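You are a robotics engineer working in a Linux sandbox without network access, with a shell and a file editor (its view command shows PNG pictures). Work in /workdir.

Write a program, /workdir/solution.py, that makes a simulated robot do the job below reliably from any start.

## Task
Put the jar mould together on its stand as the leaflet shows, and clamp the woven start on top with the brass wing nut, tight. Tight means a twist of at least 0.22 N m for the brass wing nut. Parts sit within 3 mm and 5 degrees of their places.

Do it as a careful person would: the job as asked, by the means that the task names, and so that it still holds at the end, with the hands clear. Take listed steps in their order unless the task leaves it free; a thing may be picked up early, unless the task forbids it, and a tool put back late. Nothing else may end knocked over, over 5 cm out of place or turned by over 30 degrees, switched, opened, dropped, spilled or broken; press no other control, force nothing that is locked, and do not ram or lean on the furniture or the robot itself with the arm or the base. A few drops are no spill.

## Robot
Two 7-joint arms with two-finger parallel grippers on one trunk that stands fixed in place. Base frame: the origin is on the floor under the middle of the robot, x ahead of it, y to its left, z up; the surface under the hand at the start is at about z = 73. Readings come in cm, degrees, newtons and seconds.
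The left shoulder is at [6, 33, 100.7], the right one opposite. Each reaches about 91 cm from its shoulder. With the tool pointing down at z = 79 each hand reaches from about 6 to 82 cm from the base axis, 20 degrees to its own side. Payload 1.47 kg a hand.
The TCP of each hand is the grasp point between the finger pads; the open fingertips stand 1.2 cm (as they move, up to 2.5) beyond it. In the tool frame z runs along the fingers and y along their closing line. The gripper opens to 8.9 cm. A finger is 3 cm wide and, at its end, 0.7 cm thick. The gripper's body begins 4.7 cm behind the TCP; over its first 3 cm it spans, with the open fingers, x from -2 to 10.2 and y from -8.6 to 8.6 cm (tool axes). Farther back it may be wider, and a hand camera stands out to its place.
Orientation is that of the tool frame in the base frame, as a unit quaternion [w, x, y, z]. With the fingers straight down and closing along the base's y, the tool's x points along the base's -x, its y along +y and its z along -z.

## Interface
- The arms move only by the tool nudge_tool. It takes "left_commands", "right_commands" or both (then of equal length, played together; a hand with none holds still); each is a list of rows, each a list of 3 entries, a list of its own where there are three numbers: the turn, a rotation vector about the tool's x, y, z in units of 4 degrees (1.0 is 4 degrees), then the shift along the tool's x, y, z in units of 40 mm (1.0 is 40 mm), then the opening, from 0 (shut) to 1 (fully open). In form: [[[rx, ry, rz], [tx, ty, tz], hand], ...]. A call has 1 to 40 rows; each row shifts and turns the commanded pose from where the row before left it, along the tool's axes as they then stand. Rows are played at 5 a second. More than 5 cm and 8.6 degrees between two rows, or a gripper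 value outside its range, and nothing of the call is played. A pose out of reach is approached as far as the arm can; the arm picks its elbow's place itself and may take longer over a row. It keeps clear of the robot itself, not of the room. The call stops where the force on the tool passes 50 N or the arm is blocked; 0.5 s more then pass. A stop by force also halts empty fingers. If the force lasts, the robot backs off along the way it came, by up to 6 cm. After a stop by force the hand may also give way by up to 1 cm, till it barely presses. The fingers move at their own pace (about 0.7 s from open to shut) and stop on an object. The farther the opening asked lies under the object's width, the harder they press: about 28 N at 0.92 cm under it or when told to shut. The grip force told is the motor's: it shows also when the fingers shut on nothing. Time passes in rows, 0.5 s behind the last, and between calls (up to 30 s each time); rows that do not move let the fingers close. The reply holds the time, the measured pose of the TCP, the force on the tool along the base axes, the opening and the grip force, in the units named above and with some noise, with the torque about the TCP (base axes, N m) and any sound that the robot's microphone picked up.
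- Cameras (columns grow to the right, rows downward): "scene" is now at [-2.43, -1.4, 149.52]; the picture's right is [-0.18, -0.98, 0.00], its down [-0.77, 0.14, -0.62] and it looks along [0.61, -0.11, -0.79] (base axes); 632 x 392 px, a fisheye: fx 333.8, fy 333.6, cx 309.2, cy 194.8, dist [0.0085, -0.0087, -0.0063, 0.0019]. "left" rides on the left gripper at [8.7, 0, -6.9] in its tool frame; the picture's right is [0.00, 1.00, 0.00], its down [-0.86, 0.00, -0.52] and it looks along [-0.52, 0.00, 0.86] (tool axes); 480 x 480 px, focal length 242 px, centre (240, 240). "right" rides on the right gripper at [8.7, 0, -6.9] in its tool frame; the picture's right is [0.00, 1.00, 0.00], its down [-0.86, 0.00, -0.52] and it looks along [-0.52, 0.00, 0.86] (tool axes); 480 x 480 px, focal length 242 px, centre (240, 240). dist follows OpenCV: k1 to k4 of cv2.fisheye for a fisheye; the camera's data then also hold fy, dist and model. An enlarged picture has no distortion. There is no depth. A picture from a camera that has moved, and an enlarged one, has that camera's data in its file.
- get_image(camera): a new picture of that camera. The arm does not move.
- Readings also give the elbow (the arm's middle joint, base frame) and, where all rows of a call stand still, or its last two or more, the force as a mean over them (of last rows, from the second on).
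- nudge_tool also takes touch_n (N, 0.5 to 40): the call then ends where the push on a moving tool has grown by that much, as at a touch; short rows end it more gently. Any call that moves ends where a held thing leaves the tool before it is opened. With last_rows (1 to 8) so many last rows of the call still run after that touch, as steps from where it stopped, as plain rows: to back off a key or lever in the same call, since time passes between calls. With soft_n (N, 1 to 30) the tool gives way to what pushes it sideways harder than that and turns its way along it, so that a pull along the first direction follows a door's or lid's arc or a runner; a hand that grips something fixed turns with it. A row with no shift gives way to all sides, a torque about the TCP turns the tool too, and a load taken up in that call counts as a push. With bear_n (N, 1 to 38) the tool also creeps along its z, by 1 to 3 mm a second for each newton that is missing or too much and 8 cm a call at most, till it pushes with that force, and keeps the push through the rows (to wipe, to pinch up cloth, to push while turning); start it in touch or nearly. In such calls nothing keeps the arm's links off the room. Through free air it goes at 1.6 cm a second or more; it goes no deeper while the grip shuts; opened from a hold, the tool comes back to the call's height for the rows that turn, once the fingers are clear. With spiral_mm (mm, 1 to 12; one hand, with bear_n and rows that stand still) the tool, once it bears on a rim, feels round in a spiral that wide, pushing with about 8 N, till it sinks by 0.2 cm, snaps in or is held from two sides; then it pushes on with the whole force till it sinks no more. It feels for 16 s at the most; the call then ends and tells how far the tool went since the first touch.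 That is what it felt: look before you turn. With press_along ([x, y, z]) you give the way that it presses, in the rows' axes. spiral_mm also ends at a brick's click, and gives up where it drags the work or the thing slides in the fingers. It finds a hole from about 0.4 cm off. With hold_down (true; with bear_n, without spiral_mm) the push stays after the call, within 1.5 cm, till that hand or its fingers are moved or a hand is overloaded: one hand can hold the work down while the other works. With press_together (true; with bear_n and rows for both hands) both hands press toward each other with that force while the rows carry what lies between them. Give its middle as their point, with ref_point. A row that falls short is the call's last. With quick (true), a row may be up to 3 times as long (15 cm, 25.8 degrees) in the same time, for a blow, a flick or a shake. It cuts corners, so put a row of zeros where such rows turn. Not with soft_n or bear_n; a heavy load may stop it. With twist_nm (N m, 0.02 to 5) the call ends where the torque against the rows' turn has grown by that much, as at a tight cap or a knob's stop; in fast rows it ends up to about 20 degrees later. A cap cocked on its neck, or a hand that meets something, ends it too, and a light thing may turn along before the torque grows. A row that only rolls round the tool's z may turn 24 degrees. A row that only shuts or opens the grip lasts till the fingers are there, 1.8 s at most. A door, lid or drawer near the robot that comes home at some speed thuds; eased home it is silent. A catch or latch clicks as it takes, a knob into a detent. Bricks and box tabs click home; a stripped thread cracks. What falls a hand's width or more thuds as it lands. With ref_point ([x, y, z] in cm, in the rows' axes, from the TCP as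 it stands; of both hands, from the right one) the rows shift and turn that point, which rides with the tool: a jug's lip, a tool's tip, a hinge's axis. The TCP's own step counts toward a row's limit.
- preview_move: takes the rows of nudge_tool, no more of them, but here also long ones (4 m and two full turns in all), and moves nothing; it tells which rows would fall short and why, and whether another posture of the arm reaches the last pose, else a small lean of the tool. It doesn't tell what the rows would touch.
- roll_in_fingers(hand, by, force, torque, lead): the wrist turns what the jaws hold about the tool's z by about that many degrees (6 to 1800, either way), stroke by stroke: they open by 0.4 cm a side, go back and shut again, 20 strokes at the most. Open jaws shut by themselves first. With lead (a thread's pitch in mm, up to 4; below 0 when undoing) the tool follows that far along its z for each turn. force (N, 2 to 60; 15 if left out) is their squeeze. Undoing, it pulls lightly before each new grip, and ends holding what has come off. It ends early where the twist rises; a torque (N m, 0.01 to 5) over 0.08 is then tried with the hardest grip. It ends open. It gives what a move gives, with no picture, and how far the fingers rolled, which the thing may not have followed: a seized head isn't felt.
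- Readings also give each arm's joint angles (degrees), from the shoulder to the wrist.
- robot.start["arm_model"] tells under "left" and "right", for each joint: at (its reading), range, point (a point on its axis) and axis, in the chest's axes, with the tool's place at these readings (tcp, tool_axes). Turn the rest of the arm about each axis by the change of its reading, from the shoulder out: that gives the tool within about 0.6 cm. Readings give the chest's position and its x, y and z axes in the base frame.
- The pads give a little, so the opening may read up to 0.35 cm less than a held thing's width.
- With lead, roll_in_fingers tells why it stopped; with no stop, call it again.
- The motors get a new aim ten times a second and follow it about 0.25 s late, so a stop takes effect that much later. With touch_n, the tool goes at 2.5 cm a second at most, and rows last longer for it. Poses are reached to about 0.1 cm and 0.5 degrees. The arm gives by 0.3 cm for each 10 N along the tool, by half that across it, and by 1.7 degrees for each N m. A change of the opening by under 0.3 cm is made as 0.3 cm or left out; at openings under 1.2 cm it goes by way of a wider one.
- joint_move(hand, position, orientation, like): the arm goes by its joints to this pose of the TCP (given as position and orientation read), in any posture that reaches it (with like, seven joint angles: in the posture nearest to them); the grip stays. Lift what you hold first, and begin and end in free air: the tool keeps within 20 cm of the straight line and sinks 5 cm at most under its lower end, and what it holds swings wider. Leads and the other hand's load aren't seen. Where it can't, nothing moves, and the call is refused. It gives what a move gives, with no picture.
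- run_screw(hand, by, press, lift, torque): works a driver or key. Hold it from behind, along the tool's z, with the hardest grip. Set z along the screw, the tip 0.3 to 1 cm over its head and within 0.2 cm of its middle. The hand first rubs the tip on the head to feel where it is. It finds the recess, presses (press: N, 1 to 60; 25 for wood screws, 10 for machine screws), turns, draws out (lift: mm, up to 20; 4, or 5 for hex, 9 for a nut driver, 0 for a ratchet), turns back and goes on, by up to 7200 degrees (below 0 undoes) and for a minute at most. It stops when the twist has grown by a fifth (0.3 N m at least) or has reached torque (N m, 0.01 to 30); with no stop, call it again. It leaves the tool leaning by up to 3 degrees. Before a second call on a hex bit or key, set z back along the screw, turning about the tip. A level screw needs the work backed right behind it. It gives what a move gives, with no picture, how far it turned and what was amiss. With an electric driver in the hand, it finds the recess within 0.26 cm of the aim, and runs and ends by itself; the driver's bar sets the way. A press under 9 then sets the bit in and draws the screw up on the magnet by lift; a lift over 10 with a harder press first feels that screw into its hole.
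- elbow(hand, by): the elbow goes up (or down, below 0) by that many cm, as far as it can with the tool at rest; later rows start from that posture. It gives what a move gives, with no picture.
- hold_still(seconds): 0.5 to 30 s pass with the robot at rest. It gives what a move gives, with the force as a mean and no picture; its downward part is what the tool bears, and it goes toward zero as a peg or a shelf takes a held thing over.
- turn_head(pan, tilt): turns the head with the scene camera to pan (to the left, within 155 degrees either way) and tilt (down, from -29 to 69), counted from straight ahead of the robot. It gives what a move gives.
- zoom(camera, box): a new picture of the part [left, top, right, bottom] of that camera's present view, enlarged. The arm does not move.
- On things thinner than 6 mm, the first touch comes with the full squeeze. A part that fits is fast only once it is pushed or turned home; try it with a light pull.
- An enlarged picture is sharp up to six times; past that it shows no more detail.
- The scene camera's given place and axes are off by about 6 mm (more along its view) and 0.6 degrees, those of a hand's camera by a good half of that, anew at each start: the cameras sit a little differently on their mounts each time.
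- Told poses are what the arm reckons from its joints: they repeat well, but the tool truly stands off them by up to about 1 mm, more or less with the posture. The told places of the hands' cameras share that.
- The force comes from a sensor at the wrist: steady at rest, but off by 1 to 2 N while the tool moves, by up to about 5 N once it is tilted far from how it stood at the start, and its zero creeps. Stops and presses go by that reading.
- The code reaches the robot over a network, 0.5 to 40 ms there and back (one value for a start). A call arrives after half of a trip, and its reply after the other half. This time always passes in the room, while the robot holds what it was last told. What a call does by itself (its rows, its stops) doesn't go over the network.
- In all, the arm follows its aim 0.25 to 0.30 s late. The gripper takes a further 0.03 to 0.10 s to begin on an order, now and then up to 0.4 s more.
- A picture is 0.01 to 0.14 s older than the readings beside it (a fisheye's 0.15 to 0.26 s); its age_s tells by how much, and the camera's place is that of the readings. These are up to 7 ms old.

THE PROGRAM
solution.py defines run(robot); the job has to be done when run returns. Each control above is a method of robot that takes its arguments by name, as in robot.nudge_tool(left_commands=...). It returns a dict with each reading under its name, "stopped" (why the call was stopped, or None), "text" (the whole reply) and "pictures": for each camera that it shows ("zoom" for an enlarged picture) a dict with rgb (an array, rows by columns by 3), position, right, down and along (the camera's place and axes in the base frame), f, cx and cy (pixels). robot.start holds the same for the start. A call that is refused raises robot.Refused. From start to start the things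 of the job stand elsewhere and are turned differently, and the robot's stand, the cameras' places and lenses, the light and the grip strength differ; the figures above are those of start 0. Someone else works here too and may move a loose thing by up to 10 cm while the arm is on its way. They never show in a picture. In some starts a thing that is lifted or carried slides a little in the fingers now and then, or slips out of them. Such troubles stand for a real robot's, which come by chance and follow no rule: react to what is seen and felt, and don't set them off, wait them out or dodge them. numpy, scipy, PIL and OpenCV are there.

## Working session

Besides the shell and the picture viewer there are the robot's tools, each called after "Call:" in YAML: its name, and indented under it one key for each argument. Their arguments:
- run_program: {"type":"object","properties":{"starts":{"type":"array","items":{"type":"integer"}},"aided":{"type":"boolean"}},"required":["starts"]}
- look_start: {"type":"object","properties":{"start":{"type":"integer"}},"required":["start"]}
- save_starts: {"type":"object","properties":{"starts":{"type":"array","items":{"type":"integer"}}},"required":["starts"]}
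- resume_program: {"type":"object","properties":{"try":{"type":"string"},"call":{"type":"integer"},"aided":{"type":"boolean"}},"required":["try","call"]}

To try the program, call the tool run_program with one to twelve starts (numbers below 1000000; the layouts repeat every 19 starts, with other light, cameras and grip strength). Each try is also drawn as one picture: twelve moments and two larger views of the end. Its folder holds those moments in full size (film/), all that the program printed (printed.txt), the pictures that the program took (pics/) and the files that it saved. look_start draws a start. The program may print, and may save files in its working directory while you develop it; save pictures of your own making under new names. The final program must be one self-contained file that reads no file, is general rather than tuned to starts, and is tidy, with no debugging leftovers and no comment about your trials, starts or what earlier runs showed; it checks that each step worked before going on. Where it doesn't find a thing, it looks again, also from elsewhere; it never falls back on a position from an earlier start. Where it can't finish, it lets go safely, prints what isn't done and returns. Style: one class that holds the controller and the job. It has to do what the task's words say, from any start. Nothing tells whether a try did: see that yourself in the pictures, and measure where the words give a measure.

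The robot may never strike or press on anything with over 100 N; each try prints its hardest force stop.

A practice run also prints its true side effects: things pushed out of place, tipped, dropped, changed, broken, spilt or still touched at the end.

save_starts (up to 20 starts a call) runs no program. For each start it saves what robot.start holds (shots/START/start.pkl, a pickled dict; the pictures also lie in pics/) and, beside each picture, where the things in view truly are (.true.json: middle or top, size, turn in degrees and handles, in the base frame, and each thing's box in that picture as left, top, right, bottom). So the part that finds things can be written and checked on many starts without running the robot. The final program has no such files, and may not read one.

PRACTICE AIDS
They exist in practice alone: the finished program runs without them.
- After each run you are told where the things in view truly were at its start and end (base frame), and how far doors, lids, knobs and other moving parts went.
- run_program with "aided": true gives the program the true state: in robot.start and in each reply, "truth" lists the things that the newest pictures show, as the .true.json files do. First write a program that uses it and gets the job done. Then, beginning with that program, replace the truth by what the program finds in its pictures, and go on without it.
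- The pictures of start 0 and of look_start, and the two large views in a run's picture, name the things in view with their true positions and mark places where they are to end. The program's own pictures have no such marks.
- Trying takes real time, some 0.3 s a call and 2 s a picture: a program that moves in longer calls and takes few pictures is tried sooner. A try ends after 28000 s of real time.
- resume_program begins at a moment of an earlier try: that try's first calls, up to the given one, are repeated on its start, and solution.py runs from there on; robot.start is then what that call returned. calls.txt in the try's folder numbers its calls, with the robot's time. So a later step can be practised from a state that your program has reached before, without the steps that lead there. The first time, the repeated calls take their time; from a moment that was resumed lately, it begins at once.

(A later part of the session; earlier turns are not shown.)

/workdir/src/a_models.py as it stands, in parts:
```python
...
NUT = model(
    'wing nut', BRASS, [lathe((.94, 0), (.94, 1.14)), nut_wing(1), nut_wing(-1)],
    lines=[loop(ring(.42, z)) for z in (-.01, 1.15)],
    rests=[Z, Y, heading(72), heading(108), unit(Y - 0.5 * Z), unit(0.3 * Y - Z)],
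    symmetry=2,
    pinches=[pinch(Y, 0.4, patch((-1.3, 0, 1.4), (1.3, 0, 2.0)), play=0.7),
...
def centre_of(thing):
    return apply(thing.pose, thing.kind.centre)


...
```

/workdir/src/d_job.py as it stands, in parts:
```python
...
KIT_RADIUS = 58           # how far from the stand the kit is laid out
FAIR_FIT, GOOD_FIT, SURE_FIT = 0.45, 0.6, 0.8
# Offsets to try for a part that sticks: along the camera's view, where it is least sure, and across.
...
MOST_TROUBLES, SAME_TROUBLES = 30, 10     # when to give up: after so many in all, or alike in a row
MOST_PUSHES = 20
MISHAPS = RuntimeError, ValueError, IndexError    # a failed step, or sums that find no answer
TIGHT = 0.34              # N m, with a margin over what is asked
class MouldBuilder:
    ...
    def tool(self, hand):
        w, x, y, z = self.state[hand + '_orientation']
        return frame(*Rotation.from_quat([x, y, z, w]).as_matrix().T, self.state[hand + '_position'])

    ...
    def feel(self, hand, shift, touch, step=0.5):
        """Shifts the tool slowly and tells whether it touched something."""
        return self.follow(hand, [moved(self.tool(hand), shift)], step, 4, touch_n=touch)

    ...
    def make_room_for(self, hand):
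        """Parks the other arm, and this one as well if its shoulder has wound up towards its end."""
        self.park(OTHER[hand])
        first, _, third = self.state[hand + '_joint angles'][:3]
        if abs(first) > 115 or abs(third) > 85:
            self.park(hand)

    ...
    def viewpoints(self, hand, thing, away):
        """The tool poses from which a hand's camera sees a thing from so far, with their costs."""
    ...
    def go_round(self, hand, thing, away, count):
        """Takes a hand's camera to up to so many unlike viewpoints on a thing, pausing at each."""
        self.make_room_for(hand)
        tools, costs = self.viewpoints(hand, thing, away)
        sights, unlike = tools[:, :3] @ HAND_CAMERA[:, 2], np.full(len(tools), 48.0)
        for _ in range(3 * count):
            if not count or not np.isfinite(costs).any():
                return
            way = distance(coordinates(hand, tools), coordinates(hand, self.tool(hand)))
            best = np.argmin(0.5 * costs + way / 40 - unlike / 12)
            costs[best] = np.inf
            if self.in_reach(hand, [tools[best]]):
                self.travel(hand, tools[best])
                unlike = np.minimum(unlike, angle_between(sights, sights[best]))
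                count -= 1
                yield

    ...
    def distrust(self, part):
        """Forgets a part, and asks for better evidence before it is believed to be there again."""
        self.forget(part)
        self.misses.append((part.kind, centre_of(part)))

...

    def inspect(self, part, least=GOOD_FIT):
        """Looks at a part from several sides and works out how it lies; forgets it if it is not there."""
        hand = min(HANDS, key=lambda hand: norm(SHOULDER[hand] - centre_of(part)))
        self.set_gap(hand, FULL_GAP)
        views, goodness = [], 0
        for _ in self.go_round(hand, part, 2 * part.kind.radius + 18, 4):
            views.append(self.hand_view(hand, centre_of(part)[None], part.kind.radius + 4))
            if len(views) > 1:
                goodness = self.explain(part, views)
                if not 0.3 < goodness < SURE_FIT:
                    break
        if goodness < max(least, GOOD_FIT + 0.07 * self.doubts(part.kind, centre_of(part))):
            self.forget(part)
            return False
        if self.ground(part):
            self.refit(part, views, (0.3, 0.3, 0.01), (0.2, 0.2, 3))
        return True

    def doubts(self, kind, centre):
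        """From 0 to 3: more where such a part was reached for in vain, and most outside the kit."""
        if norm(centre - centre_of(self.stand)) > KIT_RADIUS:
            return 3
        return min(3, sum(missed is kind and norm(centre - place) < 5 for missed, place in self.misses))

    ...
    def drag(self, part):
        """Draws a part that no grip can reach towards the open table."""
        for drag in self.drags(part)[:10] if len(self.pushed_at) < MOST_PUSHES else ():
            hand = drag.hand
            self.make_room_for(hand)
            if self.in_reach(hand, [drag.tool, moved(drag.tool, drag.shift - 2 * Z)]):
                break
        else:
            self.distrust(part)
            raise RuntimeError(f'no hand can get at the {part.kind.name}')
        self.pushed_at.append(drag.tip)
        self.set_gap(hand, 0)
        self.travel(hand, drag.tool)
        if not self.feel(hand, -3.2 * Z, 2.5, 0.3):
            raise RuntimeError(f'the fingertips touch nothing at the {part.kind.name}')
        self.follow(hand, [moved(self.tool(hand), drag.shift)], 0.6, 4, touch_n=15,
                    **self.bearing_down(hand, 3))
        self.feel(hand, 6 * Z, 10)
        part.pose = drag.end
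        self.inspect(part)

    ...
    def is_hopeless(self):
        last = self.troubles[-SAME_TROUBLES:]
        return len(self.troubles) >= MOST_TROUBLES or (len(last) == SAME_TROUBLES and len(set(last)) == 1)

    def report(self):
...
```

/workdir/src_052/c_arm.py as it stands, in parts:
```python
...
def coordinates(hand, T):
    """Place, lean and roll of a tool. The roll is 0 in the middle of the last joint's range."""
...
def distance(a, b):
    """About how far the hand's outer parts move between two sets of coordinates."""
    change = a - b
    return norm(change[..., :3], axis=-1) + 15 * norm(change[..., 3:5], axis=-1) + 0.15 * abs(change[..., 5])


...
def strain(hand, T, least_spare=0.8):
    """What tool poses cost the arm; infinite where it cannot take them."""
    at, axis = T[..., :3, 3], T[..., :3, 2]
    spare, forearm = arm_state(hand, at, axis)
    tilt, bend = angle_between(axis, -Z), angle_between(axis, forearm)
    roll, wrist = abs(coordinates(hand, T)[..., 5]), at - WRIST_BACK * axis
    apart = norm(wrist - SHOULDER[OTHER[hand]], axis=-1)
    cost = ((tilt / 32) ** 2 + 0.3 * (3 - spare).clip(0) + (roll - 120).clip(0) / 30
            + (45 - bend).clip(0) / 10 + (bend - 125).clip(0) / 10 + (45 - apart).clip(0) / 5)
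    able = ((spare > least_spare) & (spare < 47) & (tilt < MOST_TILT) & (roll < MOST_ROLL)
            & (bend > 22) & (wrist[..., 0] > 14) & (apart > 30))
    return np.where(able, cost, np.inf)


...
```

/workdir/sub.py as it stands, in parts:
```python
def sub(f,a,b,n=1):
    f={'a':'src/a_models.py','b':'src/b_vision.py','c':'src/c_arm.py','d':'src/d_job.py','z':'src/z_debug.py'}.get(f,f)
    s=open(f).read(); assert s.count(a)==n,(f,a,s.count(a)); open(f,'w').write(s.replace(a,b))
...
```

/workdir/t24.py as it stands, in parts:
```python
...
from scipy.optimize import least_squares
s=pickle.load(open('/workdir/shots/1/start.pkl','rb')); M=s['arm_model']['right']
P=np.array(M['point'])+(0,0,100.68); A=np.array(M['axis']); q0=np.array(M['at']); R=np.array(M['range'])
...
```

```bash
cd /workdir && cp -r src src_056 && cat > /tmp/ed.py <<'E'
import sys
sys.path.insert(0,'/workdir')
from sub import *
sub('d','''        self.make_room_for(hand)
        tools, costs = self.viewpoints(hand, thing, away)
''','''        tools, costs = self.viewpoints(hand, thing, away)
''')
sub('d','''                return
            way = distance(coordinates(hand, tools), coordinates(hand, self.tool(hand)))
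''','''                return
            self.make_room_for(hand)
            way = distance(coordinates(hand, tools), coordinates(hand, self.tool(hand)))
''')
sub('d','FAIR_FIT, GOOD_FIT, SURE_FIT = 0.45, 0.6, 0.8','FAIR_FIT, GOOD_FIT, CLEAR_FIT, SURE_FIT = 0.45, 0.6, 0.72, 0.8')
sub('d','def inspect(self, part, least=GOOD_FIT):','def inspect(self, part, least=0):')
sub('d','''        if goodness < max(least, GOOD_FIT + 0.07 * self.doubts(part.kind, centre_of(part))):
''','''        usual = GOOD_FIT if part.kind is NUT else CLEAR_FIT    # the small, shiny nut shows less clearly
        if goodness < max(least, usual, GOOD_FIT + 0.07 * self.doubts(part.kind, centre_of(part))):
''')
sub('d','''        if not self.feel(hand, -3.2 * Z, 2.5, 0.3):
''','''        if not self.feel(hand, -3.2 * Z, 2.5, 0.3):
            self.distrust(part)
''')
sub('d','''MOST_PUSHES = 20
''','''MOST_PUSHES, MOST_VAIN_SEARCHES = 20, 3
''')
sub('d','''        return len(self.troubles) >= MOST_TROUBLES or (len(last) == SAME_TROUBLES and len(set(last)) == 1)
''','''        return (len(self.troubles) >= MOST_TROUBLES or (len(last) == SAME_TROUBLES and len(set(last)) == 1)
                or sum('nowhere' in trouble for trouble in self.troubles) >= MOST_VAIN_SEARCHES)
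''')
sub('c','(45 - bend).clip(0) / 10','(62 - bend).clip(0) / 10')
E
python3 /tmp/ed.py && diff -r src src_056; sed -n 1,400p src/a_models.py
```

```text
diff -r src/c_arm.py src_056/c_arm.py
98c98
<             + (62 - bend).clip(0) / 10 + (bend - 125).clip(0) / 10 + (45 - apart).clip(0) / 5)
---
>             + (45 - bend).clip(0) / 10 + (bend - 125).clip(0) / 10 + (45 - apart).clip(0) / 5)
diff -r src/d_job.py src_056/d_job.py
11c11
< FAIR_FIT, GOOD_FIT, CLEAR_FIT, SURE_FIT = 0.45, 0.6, 0.72, 0.8
---
> FAIR_FIT, GOOD_FIT, SURE_FIT = 0.45, 0.6, 0.8
15c15
< MOST_PUSHES, MOST_VAIN_SEARCHES = 20, 3
---
> MOST_PUSHES = 20
231a232
>         self.make_room_for(hand)
237d237
<             self.make_room_for(hand)
398c398
<     def inspect(self, part, least=0):
---
>     def inspect(self, part, least=GOOD_FIT):
409,410c409
<         usual = GOOD_FIT if part.kind is NUT else CLEAR_FIT    # the small, shiny nut shows less clearly
<         if goodness < max(least, usual, GOOD_FIT + 0.07 * self.doubts(part.kind, centre_of(part))):
---
>         if goodness < max(least, GOOD_FIT + 0.07 * self.doubts(part.kind, centre_of(part))):
806d804
<             self.distrust(part)
1005,1006c1003
<         return (len(self.troubles) >= MOST_TROUBLES or (len(last) == SAME_TROUBLES and len(set(last)) == 1)
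<                 or sum('nowhere' in trouble for trouble in self.troubles) >= MOST_VAIN_SEARCHES)
---
>         return len(self.troubles) >= MOST_TROUBLES or (len(last) == SAME_TROUBLES and len(set(last)) == 1)
"""Puts the jar mould together on its stand and clamps the woven start with the wing nut.

Every thing has a small 3-D model. It is found by matching the model's edges in pictures,
carried along a route that is checked against a height map, set down by touch and looked at
afterwards. Units are cm, degrees and newtons. A pose is a 4 x 4 matrix in the base frame.
"""
from contextlib import suppress
from types import SimpleNamespace as Record

import cv2
import numpy as np
from numpy.lib.stride_tricks import sliding_window_view
from numpy.linalg import inv, norm
from scipy.spatial import ConvexHull
from scipy.spatial.transform import Rotation

X, Y, Z = np.eye(3)
HANDS = ('left', 'right')
FULL_GAP = 8.9


# ---------------------------------------------------------------- poses

def pose(at=(0, 0, 0), turn=(0, 0, 0)):
    """The pose with this place and this rotation vector."""
    T = np.eye(4)
    T[:3, :3] = Rotation.from_rotvec(np.radians(turn)).as_matrix()
    T[:3, 3] = at
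    return T


def frame(x, y, z, at):
    """The pose, or the stack of poses, with these axes and this place."""
    top = np.stack(np.broadcast_arrays(x, y, z, at), -1)
    return np.concatenate([top, np.broadcast_to(np.eye(4)[3], top.shape[:-2] + (1, 4))], -2)


def apply(T, points):
    points = np.asarray(points, float)
    if points.ndim == 1:
        return T[..., :3, :3] @ points + T[..., :3, 3]
    return points @ np.swapaxes(T[..., :3, :3], -1, -2) + T[..., None, :3, 3]


def moved(T, shift):
    """The pose shifted along the base axes."""
    T = T.copy()
    T[..., :3, 3] += shift
    return T


def turned(T, turn, about):
    """The pose turned about a point, by a rotation vector in base axes."""
    return pose(about, turn) @ moved(T, -np.asarray(about))


def turn_between(A, B):
    return np.degrees(Rotation.from_matrix(B[:3, :3] @ A[:3, :3].T).as_rotvec())


def unit(v):
    return v / (norm(v, axis=-1, keepdims=True) + 1e-12)


def dot(a, b):
    return (a * b).sum(-1)


def angle_between(a, b):
    return np.degrees(np.arccos(np.clip(dot(unit(a), unit(b)), -1, 1)))


def heading(angle):
    return np.array([np.cos(np.radians(angle)), np.sin(np.radians(angle)), 0])


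def with_up(up):
    """The smallest turn that makes this direction of a thing point upward."""
    return pose(turn=unit(np.cross(up, Z)) * angle_between(np.asarray(up, float), Z))


# ---------------------------------------------------------------- shapes

def solid(corners):
    """A convex solid: its planes, its triangles and the creases between them."""
    corners = np.asarray(corners, float)
    hull = ConvexHull(corners)
    normals = hull.equations[:, :3]
    ends, one, other = map(np.array, zip(*[
        (np.delete(hull.simplices[i], k), normals[i], normals[j])
        for i, around in enumerate(hull.neighbors) for k, j in enumerate(around)
        if i < j and normals[i] @ normals[j] < 1 - 1e-7]))
    distinct = np.unique(hull.equations.round(4), axis=0, return_index=True)[1]
    return Record(corners=corners, planes=hull.equations[distinct], ends=corners[ends],
                  triangles=corners[hull.simplices], one=one, other=other)


def box(xs, ys, zs):
    return solid([(x, y, z) for x in xs for y in ys for z in zs])


def ring(radius, z, angles=np.arange(0, 360, 10)):
    return np.array([radius * heading(a) + z * Z for a in angles])


def lathe(*profile):
    return solid(np.vstack([ring(radius, z) for radius, z in profile]))


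def loop(points):
    return np.stack([points, np.roll(points, -1, 0)], 1)


def inside(body, points, depth=0.0):
    return (points @ body.planes[:, :3].T + body.planes[:, 3] < -depth).all(-1)


def hides(body, points, eye, shrink):
    """Which points the solid, made a little smaller, hides from the eye."""
    height = points @ body.planes[:, :3].T + body.planes[:, 3] + shrink
    slope = (eye - points) @ body.planes[:, :3].T + 1e-9
    crossing = -height / slope
    enters = np.where(slope < 0, crossing, 0).max(1).clip(0)
    return enters < np.where(slope > 0, crossing, 1).min(1).clip(None, 1)


def surface(bodies, spacing):
    """Points spread evenly over the solids."""
    triangles = np.vstack([body.triangles for body in bodies])
    areas = norm(np.cross(*np.swapaxes(triangles[:, 1:] - triangles[:, :1], 0, 1)), axis=1) / 2
    chance = np.random.default_rng(0)
    chosen = chance.choice(len(areas), int(8 * areas.sum() / spacing ** 2), p=areas / areas.sum())
    points = (triangles[chosen] * chance.dirichlet((1, 1, 1), len(chosen))[..., None]).sum(1)
    points = np.vstack([body.corners for body in bodies] + [points])
    return points[np.unique(np.round(points / spacing), axis=0, return_index=True)[1]]


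def model(name, colour, solids, lines=(), blocks=(), **facts):
    """A kind of thing. Solids and lines have edges to be seen; blocks only take up room.

    Guards thicken what is so thin that it could pass between the points that stand for the hand.
    """
    ends, one, other = [np.zeros((0, 2, 3))], [np.zeros((0, 3))], [np.zeros((0, 3))]
    for body in solids:
        open_crease = np.ones(len(body.ends), bool)
        for neighbour in solids:
            if neighbour is not body:
                for side in (body.one - body.other, body.other - body.one):
                    open_crease &= ~inside(neighbour, body.ends.mean(1) + 0.03 * unit(side))
        ends.append(body.ends[open_crease])
        one.append(body.one[open_crease])
        other.append(body.other[open_crease])
    bodies = [*solids, *blocks]
    corners = np.vstack([body.corners for body in bodies])
    centre = (corners.min(0) + corners.max(0)) / 2
    radius = norm(corners - centre, axis=1).max()
    return Record(name=name, colour=colour, bodies=bodies, centre=centre, radius=radius,
                  ends=np.vstack(ends), one=np.vstack(one), other=np.vstack(other),
                  lines=np.vstack([ends[0], *lines]), corners=corners,
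                  cloud=surface(bodies, radius / 7), skin=surface(solids or blocks, radius / 7),
                  **{'rests': [Z], 'lying': (), 'symmetry': 1, 'fill': 0.4, 'clarity': 1.0,
                     'weight': 0.1, 'spiral': np.inf, 'guards': (), **facts})


def pinch(closing, width, points, play=0.5, squeeze=0.92, cost=0.0, all_needed=False):
    """A way to hold a part: the jaws close along an axis on these points, or on many of them."""
    return Record(closing=closing, width=width, points=np.array(points), squeeze=squeeze, cost=cost,
                  gap=min(width + 2 * play, FULL_GAP), all_needed=all_needed)


def patch(one, other, count=7):
    """Points that fill the box between two corners."""
    shares = np.array(np.meshgrid(*[np.linspace(0, 1, count)] * 3)).reshape(3, -1).T
    return np.unique(one + shares * np.subtract(other, one), axis=0)


def stave(name, colour, half, **facts):
    """A sector of the jar. Its origin is where the tenon meets the foot; x points outward."""
    sin, cos = heading(half)[[1, 0]]

    def wedge(profile):
        corners = []
        for radius, z in profile:
            span = half - np.degrees(0.05 / radius)
            corners += [*ring(radius, z, np.linspace(-span, span, 11))]
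            corners += [(2.45, side * (2.45 * sin - 0.05) / cos, z) for side in (-1, 1)]
        return solid(np.array(corners) - 3.8 * X)

    def across(radius, low, high, cost):
        x = radius * cos - 3.8
        return pinch(Y, 2 * (radius * sin - 0.05 * cos), patch((x, 0, low), (x, 0, high)), cost=cost)

    belly = zip((5.15, 5.68, 6.035, 6.22, 6.21, 6.0, 5.615, 5.1, 4.5), np.arange(9) * 1.25)
    return model(
        name, colour,
        [wedge(belly), wedge([(3.8, 10), (3.8, 11.55), (3.64, 11.8)]),
         box((-.48, .48), (-.48, .48), (-1.3, 0))],
        rests=[Z, X, -X, heading(160), heading(200), heading(90 - half), heading(half - 90)],
        lying=[X],
        pinches=[pinch(X, 1.36, patch((-.68, -.6, 10.1), (-.68, .6, 11.7)), play=0.4),
                 across(3.8, 10.1, 11.7, cost=0.8),
                 pinch(X, 3.77, patch((.54, -.4, 3.6), (.54, .4, 5.2)), cost=1.0),
                 across(6.22, 3.6, 5.2, cost=0.8)], **facts)


def nut_wing(side):
    outline = ((.8, .3), (1.68, .55), (2.45, 1.62), (2.17, 2.31), (1.33, 2.1), (.8, 1.13))
    return solid([(side * x, y, z) for x, z in outline for y in (-.19, .19)])


# Colours are ranges of log(red / green) and log(green / blue), counted from those of the table.
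WOOD = (0.3, 0.5), (0.08, 0.35)
REDWOOD = (0.5, 1.0), (0, 0.28)
BRASS = (0.15, 0.8), (0.47, 3)
PAPER = (0.15, 0.35), (-0.25, -0.05)
SOCKET_RADIUS = 3.8
STAND_HEIGHT = 3.45
CORE_HEIGHT = 11.85
PEG_ON_BOARD = pose((0, 4.0, 2.2))

STAND = model(
    'stand', REDWOOD,
    [lathe((5.94, -3), (5.94, 0)), lathe((.375, 0), (.375, 13), (.27, 13.3))],
    lines=[loop(apply(pose(turn=a * Z), ring(.74, .01, (45, 135, 225, 315)) + SOCKET_RADIUS * X))
           for a in range(30, 360, 60)],
    blocks=[lathe((7.7, -STAND_HEIGHT), (7.7, -3))], guards=[lathe((1.1, 0), (1.1, 13.3))],
    symmetry=6, foot=STAND_HEIGHT)
RACK = model('rack', WOOD, [box((-3.2, 3.2), (-13.5, 13.5), (-1.7, 0)),
                            box((-3.5, 3.5), (-14.7, 14.7), (-2, -1.7))], symmetry=2, foot=2.0)
BOARD = model('board', WOOD, [box((-2.5, 2.5), (-7.5, 7.5), (0, .75))], symmetry=2, foot=0.0)
PEG = model('peg', WOOD, [lathe((1, -1.45), (1, -.05)), lathe((.4, -.05), (.4, 1))])
LEAFLET = model('leaflet', PAPER, [solid([
    (x, y, z) for x, z in ((-9.6, 0), (-9.6, .4), (5.5, 26.45), (9.6, 0)) for y in (-21, 21)])], foot=0.0)

# For a part, foot is the height of its origin over the table where it is laid out, and way lists
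# the offsets (outward, upward) from its place by which it comes in. The fingers need room for it
# down to the height slack. Below the height caught it is guided, and slides home when let go. If it
# stops above the height spiral, it is rubbed round until it sinks onto the rod.
WIDE = stave('wide stave', WOOD, 39, weight=1.2, foot=2.0, way=[(0, 2.9)], slack=0.4, caught=0.9)
NARROW = stave('narrow stave', REDWOOD, 21, weight=0.65, foot=2.0, way=[(4.6, 2.9), (0.1, 2.0)],
               slack=0.9, caught=1.1)
CORE = model(
    'core', WOOD,
    [lathe((1.9, 0), (2.35, 1.5), (2.35, 9.65)), lathe((1.2, 9.65), (1.2, CORE_HEIGHT))],
    lines=[loop(ring(.46, CORE_HEIGHT + .01))], rests=[Z, X], lying=[X], symmetry=24,
    pinches=[pinch(Y, 2.35, patch((0, 0, 9.9), (0, 0, 11.8)), play=0.6),
             pinch(Y, 4.7, patch((0, 0, 4.5), (0, 0, 7)), play=0.7, cost=1.0)],
    weight=1.2, foot=0.0, way=[(0, 14.9)], slack=2.6, caught=6.0)
HOOP = model(
    'hoop', BRASS, [],
    lines=[loop(ring(radius, z)) for radius in (3.86, 4.15) for z in (0, 1.6)],
    blocks=[solid(np.vstack([ring(radius, z, (a, a + 10, a + 20))
                             for radius in (3.9, 4.15) for z in (0, 1.6)]))
            for a in range(0, 360, 20)],
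    rests=[Z, X], symmetry=24,
    pinches=[pinch(Y, 8.27, patch((0, 0, .2), (0, 0, 1.5)), squeeze=0.6),
             pinch(Y, 0.55, patch((-.3, 3.87, .2), (.3, 3.87, 1.5)), play=0.6, cost=2.0)],
    foot=0.0, way=[(0, 5.0)], slack=0.7, caught=1.1)
DISC = model(
    'woven start', None, [lathe((2.62, 0), (2.79, .1), (2.82, .2), (2.79, .3), (2.62, .4))],
    symmetry=24, fill=0.85, clarity=0.78,
    pinches=[pinch(Y, 5.65, patch((0, 0, 0), (0, 0, .3)), squeeze=0.35)],
    foot=2.2, way=[(0, 6.6)], slack=0.7, caught=1.1, spiral=1.05)
NUT = model(
    'wing nut', BRASS, [lathe((.94, 0), (.94, 1.14)), nut_wing(1), nut_wing(-1)],
    lines=[loop(ring(.42, z)) for z in (-.01, 1.15)],
    rests=[Z, Y, heading(72), heading(108), unit(Y - 0.5 * Z), unit(0.3 * Y - Z)],
    symmetry=2,
    pinches=[pinch(Y, 0.4, patch((-1.3, 0, 1.4), (1.3, 0, 2.0)), play=0.7),
             pinch(X, 4.9, [(-2.45, 0, 1.62), (2.45, 0, 1.62)], squeeze=0.4, cost=0.5, all_needed=True),
             pinch(Z, 2.15, [(-1.1, 0, 1.07), (1.1, 0, 1.07)], play=0.7, cost=0.5, all_needed=True)],
    foot=0.75, way=[(0, 3.0)], slack=0.0, caught=0.22, spiral=-0.3)


def centre_of(thing):
    return apply(thing.pose, thing.kind.centre)


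def resting_poses(kind, ups, step):
    """Every distinct way for a kind to rest at the origin with one of these directions up."""
    poses = []
    for up in ups:
        T = with_up(up)
        T[2, 3] = -apply(T, kind.corners[kind.corners[:, 2] >= 0])[:, 2].min()
        span = 360 / kind.symmetry if abs(up[2]) > 0.999 else 360
        poses += [pose(turn=a * Z) @ T for a in np.arange(0, span - step / 2 if span > 20 else 1, step)]
    return poses
```

```bash
cd /workdir && cat src/b_vision.py
```

```text
# ---------------------------------------------------------------- pictures

# Brightness and two differences of colour; the colours count more, so that shadows count less.
CHANNELS = np.array([[.33, .33, .33], [1, -1, 0], [0, .7, -.7]], np.float32)
BLACK = 3.5               # the brightness under which a pixel has no colour to speak of


def table_tint(tint):
    """The colour of the green table in a picture, where grey things may look a little green too."""
    green = tint[(tint[..., 0] < -0.08) & (tint[..., 1] > -0.05)]
    if len(green) < 0.01 * tint[..., 0].size:
        return np.array([-0.25, 0.12])
    strength = green[:, 1] - green[:, 0]
    return np.median(green[strength > 0.6 * np.percentile(strength, 90)], axis=0)


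def make_view(picture, camera, mount, error, fingers):
    """A picture made ready for matching. error is the camera's correction in its mount's axes."""
    rgb = picture['rgb'].astype(np.float32)
    logs = np.log(cv2.GaussianBlur(rgb, (0, 0), 1.5) + 6)
    tint = logs[..., :2] - logs[..., 1:]
    return Record(image=cv2.GaussianBlur(np.sqrt(rgb) @ CHANNELS.T, (0, 0), 0.8),
                  tint=tint - table_tint(tint), told=camera_pose(picture), f=picture['f'],
                  size=np.array(rgb.shape[1::-1]), middle=np.array([picture['cx'], picture['cy']]),
                  camera=camera, mount=mount, error=error, nudge=np.zeros(6), fingers=fingers, likeness={})


def camera_pose(picture):
    return frame(*(np.array(picture[key], float) for key in ('right', 'down', 'along', 'position')))


def eye_of(view):
    error = view.error + view.nudge
    return view.mount @ pose(error[:3], error[3:]) @ inv(view.mount) @ view.told


def project(view, points):
    local = apply(inv(eye_of(view)), points)
    return view.middle + view.f * local[..., :2] / np.maximum(local[..., 2:], 0.5)


def ray_point(view, pixels, z):
    """Where the rays through pixels are at the height z."""
    eye = eye_of(view)
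    rays = (pixels - view.middle) / view.f @ eye[:3, :2].T + eye[:3, 2]
    return eye[:3, 3] + rays * (z - eye[2, 3]) / np.minimum(rays[..., 2:], -0.05)


def pixels_per_cm(view, point):
    return view.f / max(apply(inv(eye_of(view)), point)[2], 1)


def in_picture(view, pixels):
    return ((pixels > 3) & (pixels < view.size - 4)).all(-1)


def most_central(views, point):
    return min(views, key=lambda view: norm(project(view, point) / view.size - 0.5))


def sample(image, pixels):
    return cv2.remap(image, pixels.astype(np.float32), None, cv2.INTER_LINEAR,
                     borderMode=cv2.BORDER_REPLICATE)


def likeness(kind, view, point):
    """How like a kind each pixel looks, from 0 to 1: by its colour or, if it has none, its stripes."""
    if kind.name not in view.likeness:
        if kind.colour is None:
            window = np.ones((int(0.8 * pixels_per_cm(view, point)) | 1,) * 2)
            light, dark = (cv2.morphologyEx(view.image[..., 0], operation, window)
                           for operation in (cv2.MORPH_CLOSE, cv2.MORPH_OPEN))
            amount = (7.5 - 10 * dark / (light + 1)).clip(0, 1)
        else:
            off = (view.tint - view.tint.clip(*np.transpose(kind.colour))) / 0.05
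            amount = np.exp(-0.5 * dot(off, off)) * (view.image[..., 0] - BLACK).clip(0, 1)
        view.likeness[kind.name] = amount.astype(np.float32)
    return view.likeness[kind.name]


def shows_table(view, points):
    """At which points a view shows the bare table."""
    pixels = project(view, points)
    return in_picture(view, pixels) & (abs(sample(view.tint, pixels)).max(-1) < 0.12)


def in_sight(thing, points, eye, others):
    """Which of these points of a thing none of the others hides from the eye."""
    seen = np.ones(len(points), bool)
    line = centre_of(thing) - eye
    for other in others:
        aside = centre_of(other) - eye
        aside -= line * np.clip(aside @ line / (line @ line), 0, 1)
        if other is not thing and norm(aside) < other.kind.radius + thing.kind.radius:
            local = apply(inv(other.pose), np.vstack([eye, points]))
            for body in other.kind.bodies:
                seen &= ~hides(body, local[1:], local[0], other.kind.radius / 60)
    return seen


def facing(kind, points, eye):
    """Which of these points the thing itself does not hide, all in its own frame."""
    return ~np.any([hides(body, points, eye, 0.02) for body in kind.bodies], axis=0)


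def outline(thing, view, others, count):
    """About so many points on the edges that a thing shows in a view."""
    kind, eye = thing.kind, eye_of(view)[:3, 3]
    local = apply(inv(thing.pose), eye)
    sight = local - kind.ends[:, 0]
    one, other = dot(kind.one, sight) > 0, dot(kind.other, sight) > 0
    rims, creases = kind.ends[one != other], kind.ends[one & other & (dot(kind.one, kind.other) < .8)]
    ends = np.vstack([creases, rims, kind.lines])
    along = ends[:, 1] - ends[:, 0]
    total = np.cumsum(norm(along, axis=1))
    marks = (np.arange(count) + 0.5) * total[-1] / count
    which = np.searchsorted(total, marks)
    points = ends[which, 1] - unit(along[which]) * (total[which] - marks)[:, None]
    shown = facing(kind, points, local)
    points, which = apply(thing.pose, points[shown]), which[shown]
    planes = unit(np.cross(along[which] @ thing.pose[:3, :3].T, points - eye))
    pixels, beside = project(view, np.array([points, points + 0.01 * planes]))
    ahead = unit(project(view, points + 0.01 * along[which] @ thing.pose[:3, :3].T) - pixels)
    normals = ahead[:, ::-1] * (1, -1)
    seen = in_picture(view, pixels) & in_sight(thing, points, eye, others + view.fingers)
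    planes *= 0.01 / (dot(beside - pixels, normals)[:, None] + 1e-9)
    return Record(points=points[seen], pixels=pixels[seen], normals=normals[seen], planes=planes[seen],
                  weights=np.where(which[seen] < len(creases), 0.4, 1.0),
                  share=seen.sum() / max(len(seen), 1))


def skin_pixels(thing, view, others):
    """Pixels on the surface that a thing shows in a view."""
    kind, eye = thing.kind, eye_of(view)[:3, 3]
    points = kind.skin[::len(kind.skin) // 120 + 1]
    points = apply(thing.pose, points[facing(kind, points, apply(inv(thing.pose), eye))])
    pixels = project(view, points)
    return pixels[in_picture(view, pixels) & in_sight(thing, points, eye, others + view.fingers)]


def edge_offsets(view, edges, reach):
    """How many pixels across each edge point the picture has an edge, and where it has one."""
    steps = np.arange(-reach - 1.5, reach + 1.6, 0.5)
    across = edges.pixels[:, None] + steps[:, None] * edges.normals[:, None]
    tangents = edges.normals[:, None, ::-1] * (1, -1)
    profiles = sum(sample(view.image, across + side * tangents) for side in (-1.5, 0, 1.5)) / 3
    slopes = norm(profiles[:, 2:] - profiles[:, :-2], axis=2)
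    before, here, after, steps = slopes[:, :-2], slopes[:, 1:-1], slopes[:, 2:], steps[2:-2]
    peaks = (here >= before) & (here > after) & (here > 0.14)
    best = (peaks * np.minimum(here, 0.8) * np.exp(-(steps / reach) ** 2)).argmax(1)
    chosen = np.arange(len(best)), best
    bend = (before - 2 * here + after)[chosen] - 1e-9
    return steps[best] + 0.25 * (before - after)[chosen] / bend, peaks[chosen]


def quality(thing, view, others, trust=0.0):
    """How well a view bears out a thing's pose and, as far as that is not trusted, its colour; 0 to 1.

    A view that shows few of the thing's edges counts for less.
    """
    edges, skin = outline(thing, view, others, 240), skin_pixels(thing, view, others)
    if len(edges.pixels) < 12:
        return 0.0
    near = max(1.2, thing.kind.radius * pixels_per_cm(view, centre_of(thing)) / 70)
    offsets, found = edge_offsets(view, edges, 2 * near)
    support = np.average(found & (abs(offsets) < near), weights=edges.weights)
    colour = sample(likeness(thing.kind, view, centre_of(thing)), skin[None]).mean() if len(skin) > 3 else 1
    return np.prod(np.minimum(1, [support / thing.kind.clarity, trust + colour / thing.kind.fill,
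                                  edges.share / 0.4]))


def belief(thing, shift, turn, axes=np.eye(4)):
    """That a thing is where it is thought to be, give or take so much along and about these axes."""
    spread = np.concatenate([np.broadcast_to(shift, 3), np.broadcast_to(turn, 3)])
    both = np.kron(np.eye(2), axes[:3, :3])
    return Record(thing=thing, pose=thing.pose, firmness=both @ np.diag(spread ** -2.0) @ both.T)


def fit(beliefs, views, others, shares=(0.1, 0.05, 0.025, 0.012), wobble=0.001, cameras=()):
    """Moves things onto the edges in the views, looking less far for an edge in each round.

    Each view's own camera may shift and turn by about wobble, and the named cameras' errors are
    worked out as well.
    """
    corrections = [view.nudge for view in views]
    corrections += [next(v.error for v in views if v.camera == camera) for camera in cameras]
    spreads = [wobble] * len(views) + [0.6] * len(cameras)
    count = len(beliefs) + len(corrections)
    slots = [slice(6 * i, 6 * i + 6) for i in range(count)]
    for share in shares:
        rows, offsets, widths = [np.zeros((0, 6 * count))], [[]], [[]]
        for view in views:
            for slot, thing in zip(slots, (b.thing for b in beliefs)):
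                size = thing.kind.radius * pixels_per_cm(view, centre_of(thing))
                edges = outline(thing, view, others, int(np.clip(3 * size, 60, 400)))
                if len(edges.pixels) < 6:
                    continue
                reach = np.clip(share * size, 1.5 + 25 * share, 2 + 160 * share)
                offset, found = edge_offsets(view, edges, reach)
                points, planes = edges.points[found], edges.planes[found]
                planes = planes / dot(planes, planes)[:, None]
                row = np.zeros((len(points), 6 * count))
                row[:, slot] = np.c_[planes, np.radians(np.cross(points - centre_of(thing), planes))]
                axes, lever = view.mount[:3, :3], points - view.mount[:3, 3]
                for other, correction in zip(slots[len(beliefs):], corrections):
                    if correction is view.nudge or correction is view.error:
                        row[:, other] = -np.c_[planes @ axes, np.radians(np.cross(lever, planes)) @ axes]
                rows.append(row)
                offsets.append(offset[found])
                widths.append(np.full(len(points), reach / 3))
        rows, offsets, widths = map(np.concatenate, (rows, offsets, widths))
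        firmness, drift = np.zeros((6 * count, 6 * count)), np.zeros(6 * count)
        for slot, b in zip(slots, beliefs):
            firmness[slot, slot] = b.firmness
            drift[slot] = np.r_[centre_of(b.thing) - apply(b.pose, b.thing.kind.centre),
                                turn_between(b.pose, b.thing.pose)]
        for slot, correction, spread in zip(slots[len(beliefs):], corrections, spreads):
            firmness[slot, slot], drift[slot] = np.eye(6) / spread ** 2, correction
        step = np.zeros(6 * count)
        for _ in range(5):
            weights = 0.25 / (widths ** 2 + (offsets - rows @ step) ** 2)
            step = np.linalg.solve(rows.T @ (rows * weights[:, None]) + firmness,
                                   rows.T @ (weights * offsets) - firmness @ drift)
        for slot, thing in zip(slots, (b.thing for b in beliefs)):
            thing.pose = moved(turned(thing.pose, step[slot][3:], centre_of(thing)), step[slot][:3])
        for slot, correction in zip(slots[len(beliefs):], corrections):
            correction += step[slot]


def edge_maps(view, middle, half, scale):
    """Around a pixel, at a reduced scale: how clear an edge runs in each of eight directions."""
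    steps = np.arange(-half, half + 1) / scale
    pixels = middle + np.stack(np.meshgrid(steps, steps), -1)
    image = sample(cv2.GaussianBlur(view.image, (0, 0), 0.45 / scale), pixels)
    down, right = np.gradient(image, axis=(0, 1))
    total = dot(down, down) + dot(right, right) + 0.18 ** 2
    maps = []
    for cos, sin, _ in map(heading, np.arange(8) * 22.5):
        slope = cos * right + sin * down
        clear = (dot(slope, slope) / total).astype(np.float32) ** 3
        maps.append(cv2.GaussianBlur(cv2.dilate(clear, np.ones((2, 2))), (0, 0), 1.0))
    return np.array(maps) - 0.7 * np.mean(maps, axis=0), pixels


def map_windows(maps, pixels, layers, reach):
    """For points given from the maps' middle, the maps' values at every shift within reach."""
    windows = sliding_window_view(maps, (2 * reach + 1,) * 2, axis=(1, 2))
    u, v = np.clip(np.round(pixels + maps.shape[1] // 2 - reach), 0, windows.shape[1] - 1).astype(int).T
    return windows[layers, v, u]


def directions(normals):
    return np.round(np.degrees(np.arctan2(normals[:, 1], normals[:, 0])) / 22.5).astype(int) % 8


def match(kind, poses, view, others, within):
    """Slides each pose sideways, within so many cm, to where it suits a view best; best first."""
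    centre = np.mean([apply(T, kind.centre) for T in poses], axis=0)
    middle, per_cm = project(view, centre), pixels_per_cm(view, centre)
    scale = min(1.0, 36 / (kind.radius * per_cm))
    reach = int(within * per_cm * scale) + 1
    maps, pixels = edge_maps(view, middle, reach + int(1.5 * kind.radius * per_cm * scale), scale)
    colour = sample(likeness(kind, view, centre), pixels)[None]
    matches = []
    for T in poses:
        thing = Record(kind=kind, pose=T)
        edges, skin = outline(thing, view, others, 110), skin_pixels(thing, view, others)
        if len(edges.pixels) < 10 or len(skin) < 4:
            continue
        scores = map_windows(maps, (edges.pixels - middle) * scale, directions(edges.normals), reach)
        scores = np.tensordot(edges.weights, scores, 1) / (edges.weights.sum() + 8)
        scores += 2 * kind.fill ** 2 * map_windows(colour, (skin - middle) * scale, 0, reach).mean(0)
        shift = (np.array(np.unravel_index(scores.argmax(), scores.shape))[::-1] - reach) / scale
        old = centre_of(thing)
        new = ray_point(view, project(view, old) + shift, old[2])
        matches.append((scores.max(), moved(T, new - old)))
    return sorted(matches, key=lambda m: -m[0])


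def line_up(view, things):
    """Turns a view's camera until the things' edges fall on the picture's, all at once."""
    edges = [outline(thing, view, things, 120) for thing in things]
    pixels, normals = (np.vstack([getattr(e, key) for e in edges]) for key in ('pixels', 'normals'))
    scale, reach = min(1, 240 / view.f), 24
    maps, _ = edge_maps(view, view.size / 2, reach + int(view.size.max() * scale / 2), scale)
    scores = map_windows(maps, (pixels - view.size / 2) * scale, directions(normals), reach).sum(0)
    down, right = (np.array(np.unravel_index(scores.argmax(), scores.shape)) - reach) / scale
    view.nudge[3:] += np.degrees([down / view.f, -right / view.f, 0])


def coloured_spots(kind, view, others, area, count):
    """The pixels over an area around which a view shows most of a kind's colour, unexplained."""
    table = area.corners[:, 2].mean()
    middle = ray_point(view, view.size / 2, table + 2)
    amount = likeness(kind, view, middle).copy()
    for other in [other for other in others if looks_alike(kind, other.kind)] + view.fingers:
        for body in other.kind.bodies:
            pixels = project(view, apply(other.pose, body.corners)).clip(-3000, 3000)
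            hull = cv2.convexHull(pixels.round().astype(np.int32))
            cv2.polylines(cv2.fillConvexPoly(amount, hull, 0), [hull], True, 0, 7)
    amount = cv2.resize(amount, None, fx=.25, fy=.25, interpolation=cv2.INTER_AREA)
    pixels = 4 * np.stack(np.indices(amount.shape)[::-1], -1) + 1.5
    amount *= inside(area, ray_point(view, pixels, table))
    size = kind.radius * pixels_per_cm(view, middle)
    amount, spots = cv2.GaussianBlur(amount, (0, 0), size / 7), []
    for _ in range(count):
        _, most, _, (column, row) = cv2.minMaxLoc(amount)
        if most < 0.03:
            break
        spots.append(pixels[row, column])
        cv2.circle(amount, (column, row), int(size / 4) + 1, 0, -1)
    return spots


def looks_alike(kind, other):
    return (other is LEAFLET or other.colour is kind.colour
            or {kind.colour, other.colour} == {WOOD, REDWOOD})


def bare_table(views, table):
    """A grid of places on the table, and which of them the views show bare."""
    places = np.moveaxis(np.mgrid[10:110, -90:90, table:table + 0.5][..., 0], 0, -1)
    bare = np.any([shows_table(view, places) for view in views], axis=0).astype(np.uint8)
    _, patches = cv2.connectedComponents(cv2.morphologyEx(bare, cv2.MORPH_OPEN, np.ones((3, 3))))
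    return places, patches == np.bincount(patches[bare > 0], minlength=2)[1:].argmax() + 1


def clashes(thing, others):
    """Whether a thing would be in the same place as one of the others."""
    centre, kind = centre_of(thing), thing.kind
    sunk = np.zeros(len(kind.cloud), bool)
    for other in others:
        apart = norm(centre_of(other) - centre)
        if other.kind.colour is kind.colour and apart < (3.5 if other.kind is kind else 1.2):
            return True
        if apart < other.kind.radius + kind.radius:
            points = apply(inv(other.pose) @ thing.pose, kind.cloud)
            sunk |= np.any([inside(body, points, 0.7) for body in other.kind.bodies], axis=0)
    return sunk.mean() > 0.15


def sightings(kind, view, others, places, poses, within, tries=4):
    """Fits of a kind near these places (on what it would rest), each with its quality; best first."""
    matches = []
    for place in places:
        around = [moved(T, place - apply(T, kind.centre) * (1, 1, 0)) for T in poses]
        matches += match(kind, around, view, others, within)[:tries]
    found = []
    for _, T in sorted(matches, key=lambda m: -m[0])[:3 * tries]:
        thing = Record(kind=kind, pose=T)
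        fit([belief(thing, (2, 2, 0.6), (4, 4, 10))], [view], others)
        if not clashes(thing, others):
            found.append((quality(thing, view, others), thing.pose))
    return sorted(found, key=lambda f: -f[0])


def landing(view, pixel, maps, height):
    """Where the ray through a pixel first comes within a height of whatever stands there."""
    ray = np.linspace(ray_point(view, pixel, maps.min() + 22), ray_point(view, pixel, maps.min()), 200)
    return ray[np.argmax(room(maps, 0, ray) < height)]


def in_depth(kind, T, view, other_view, others):
    """Slides a pose along one view's line of sight to where it suits another view."""
    centre = apply(T, kind.centre)
    ray = unit(centre - eye_of(view)[:3, 3])
    for _, slid in match(kind, [T], other_view, others, 5):
        point = apply(slid, kind.centre)
        other_ray = unit(point - eye_of(other_view)[:3, 3])
        across = ray - other_ray * (ray @ other_ray)
        return moved(T, ray * ((point - centre) @ across) / (across @ across + 0.01))
    return T


def tipped(kind, T):
    """The pose tipped about its middle in many directions, by less and by more."""
    turns = unit(patch((-1, -1, -1), (1, 1, 1), 3))
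    return [turned(T, angle * turn, apply(T, kind.centre)) for angle in (11, 24) for turn in turns]
```

```bash
cd /workdir && sed -i 's/^FORCE = .*/FORCE = {}/; s/^PROBE = .*/PROBE = False/' src/z_debug.py && ./build.sh && awk 'length>110' src/[a-d]_*.py | wc -l
```

```text
2183 solution.py
0
```

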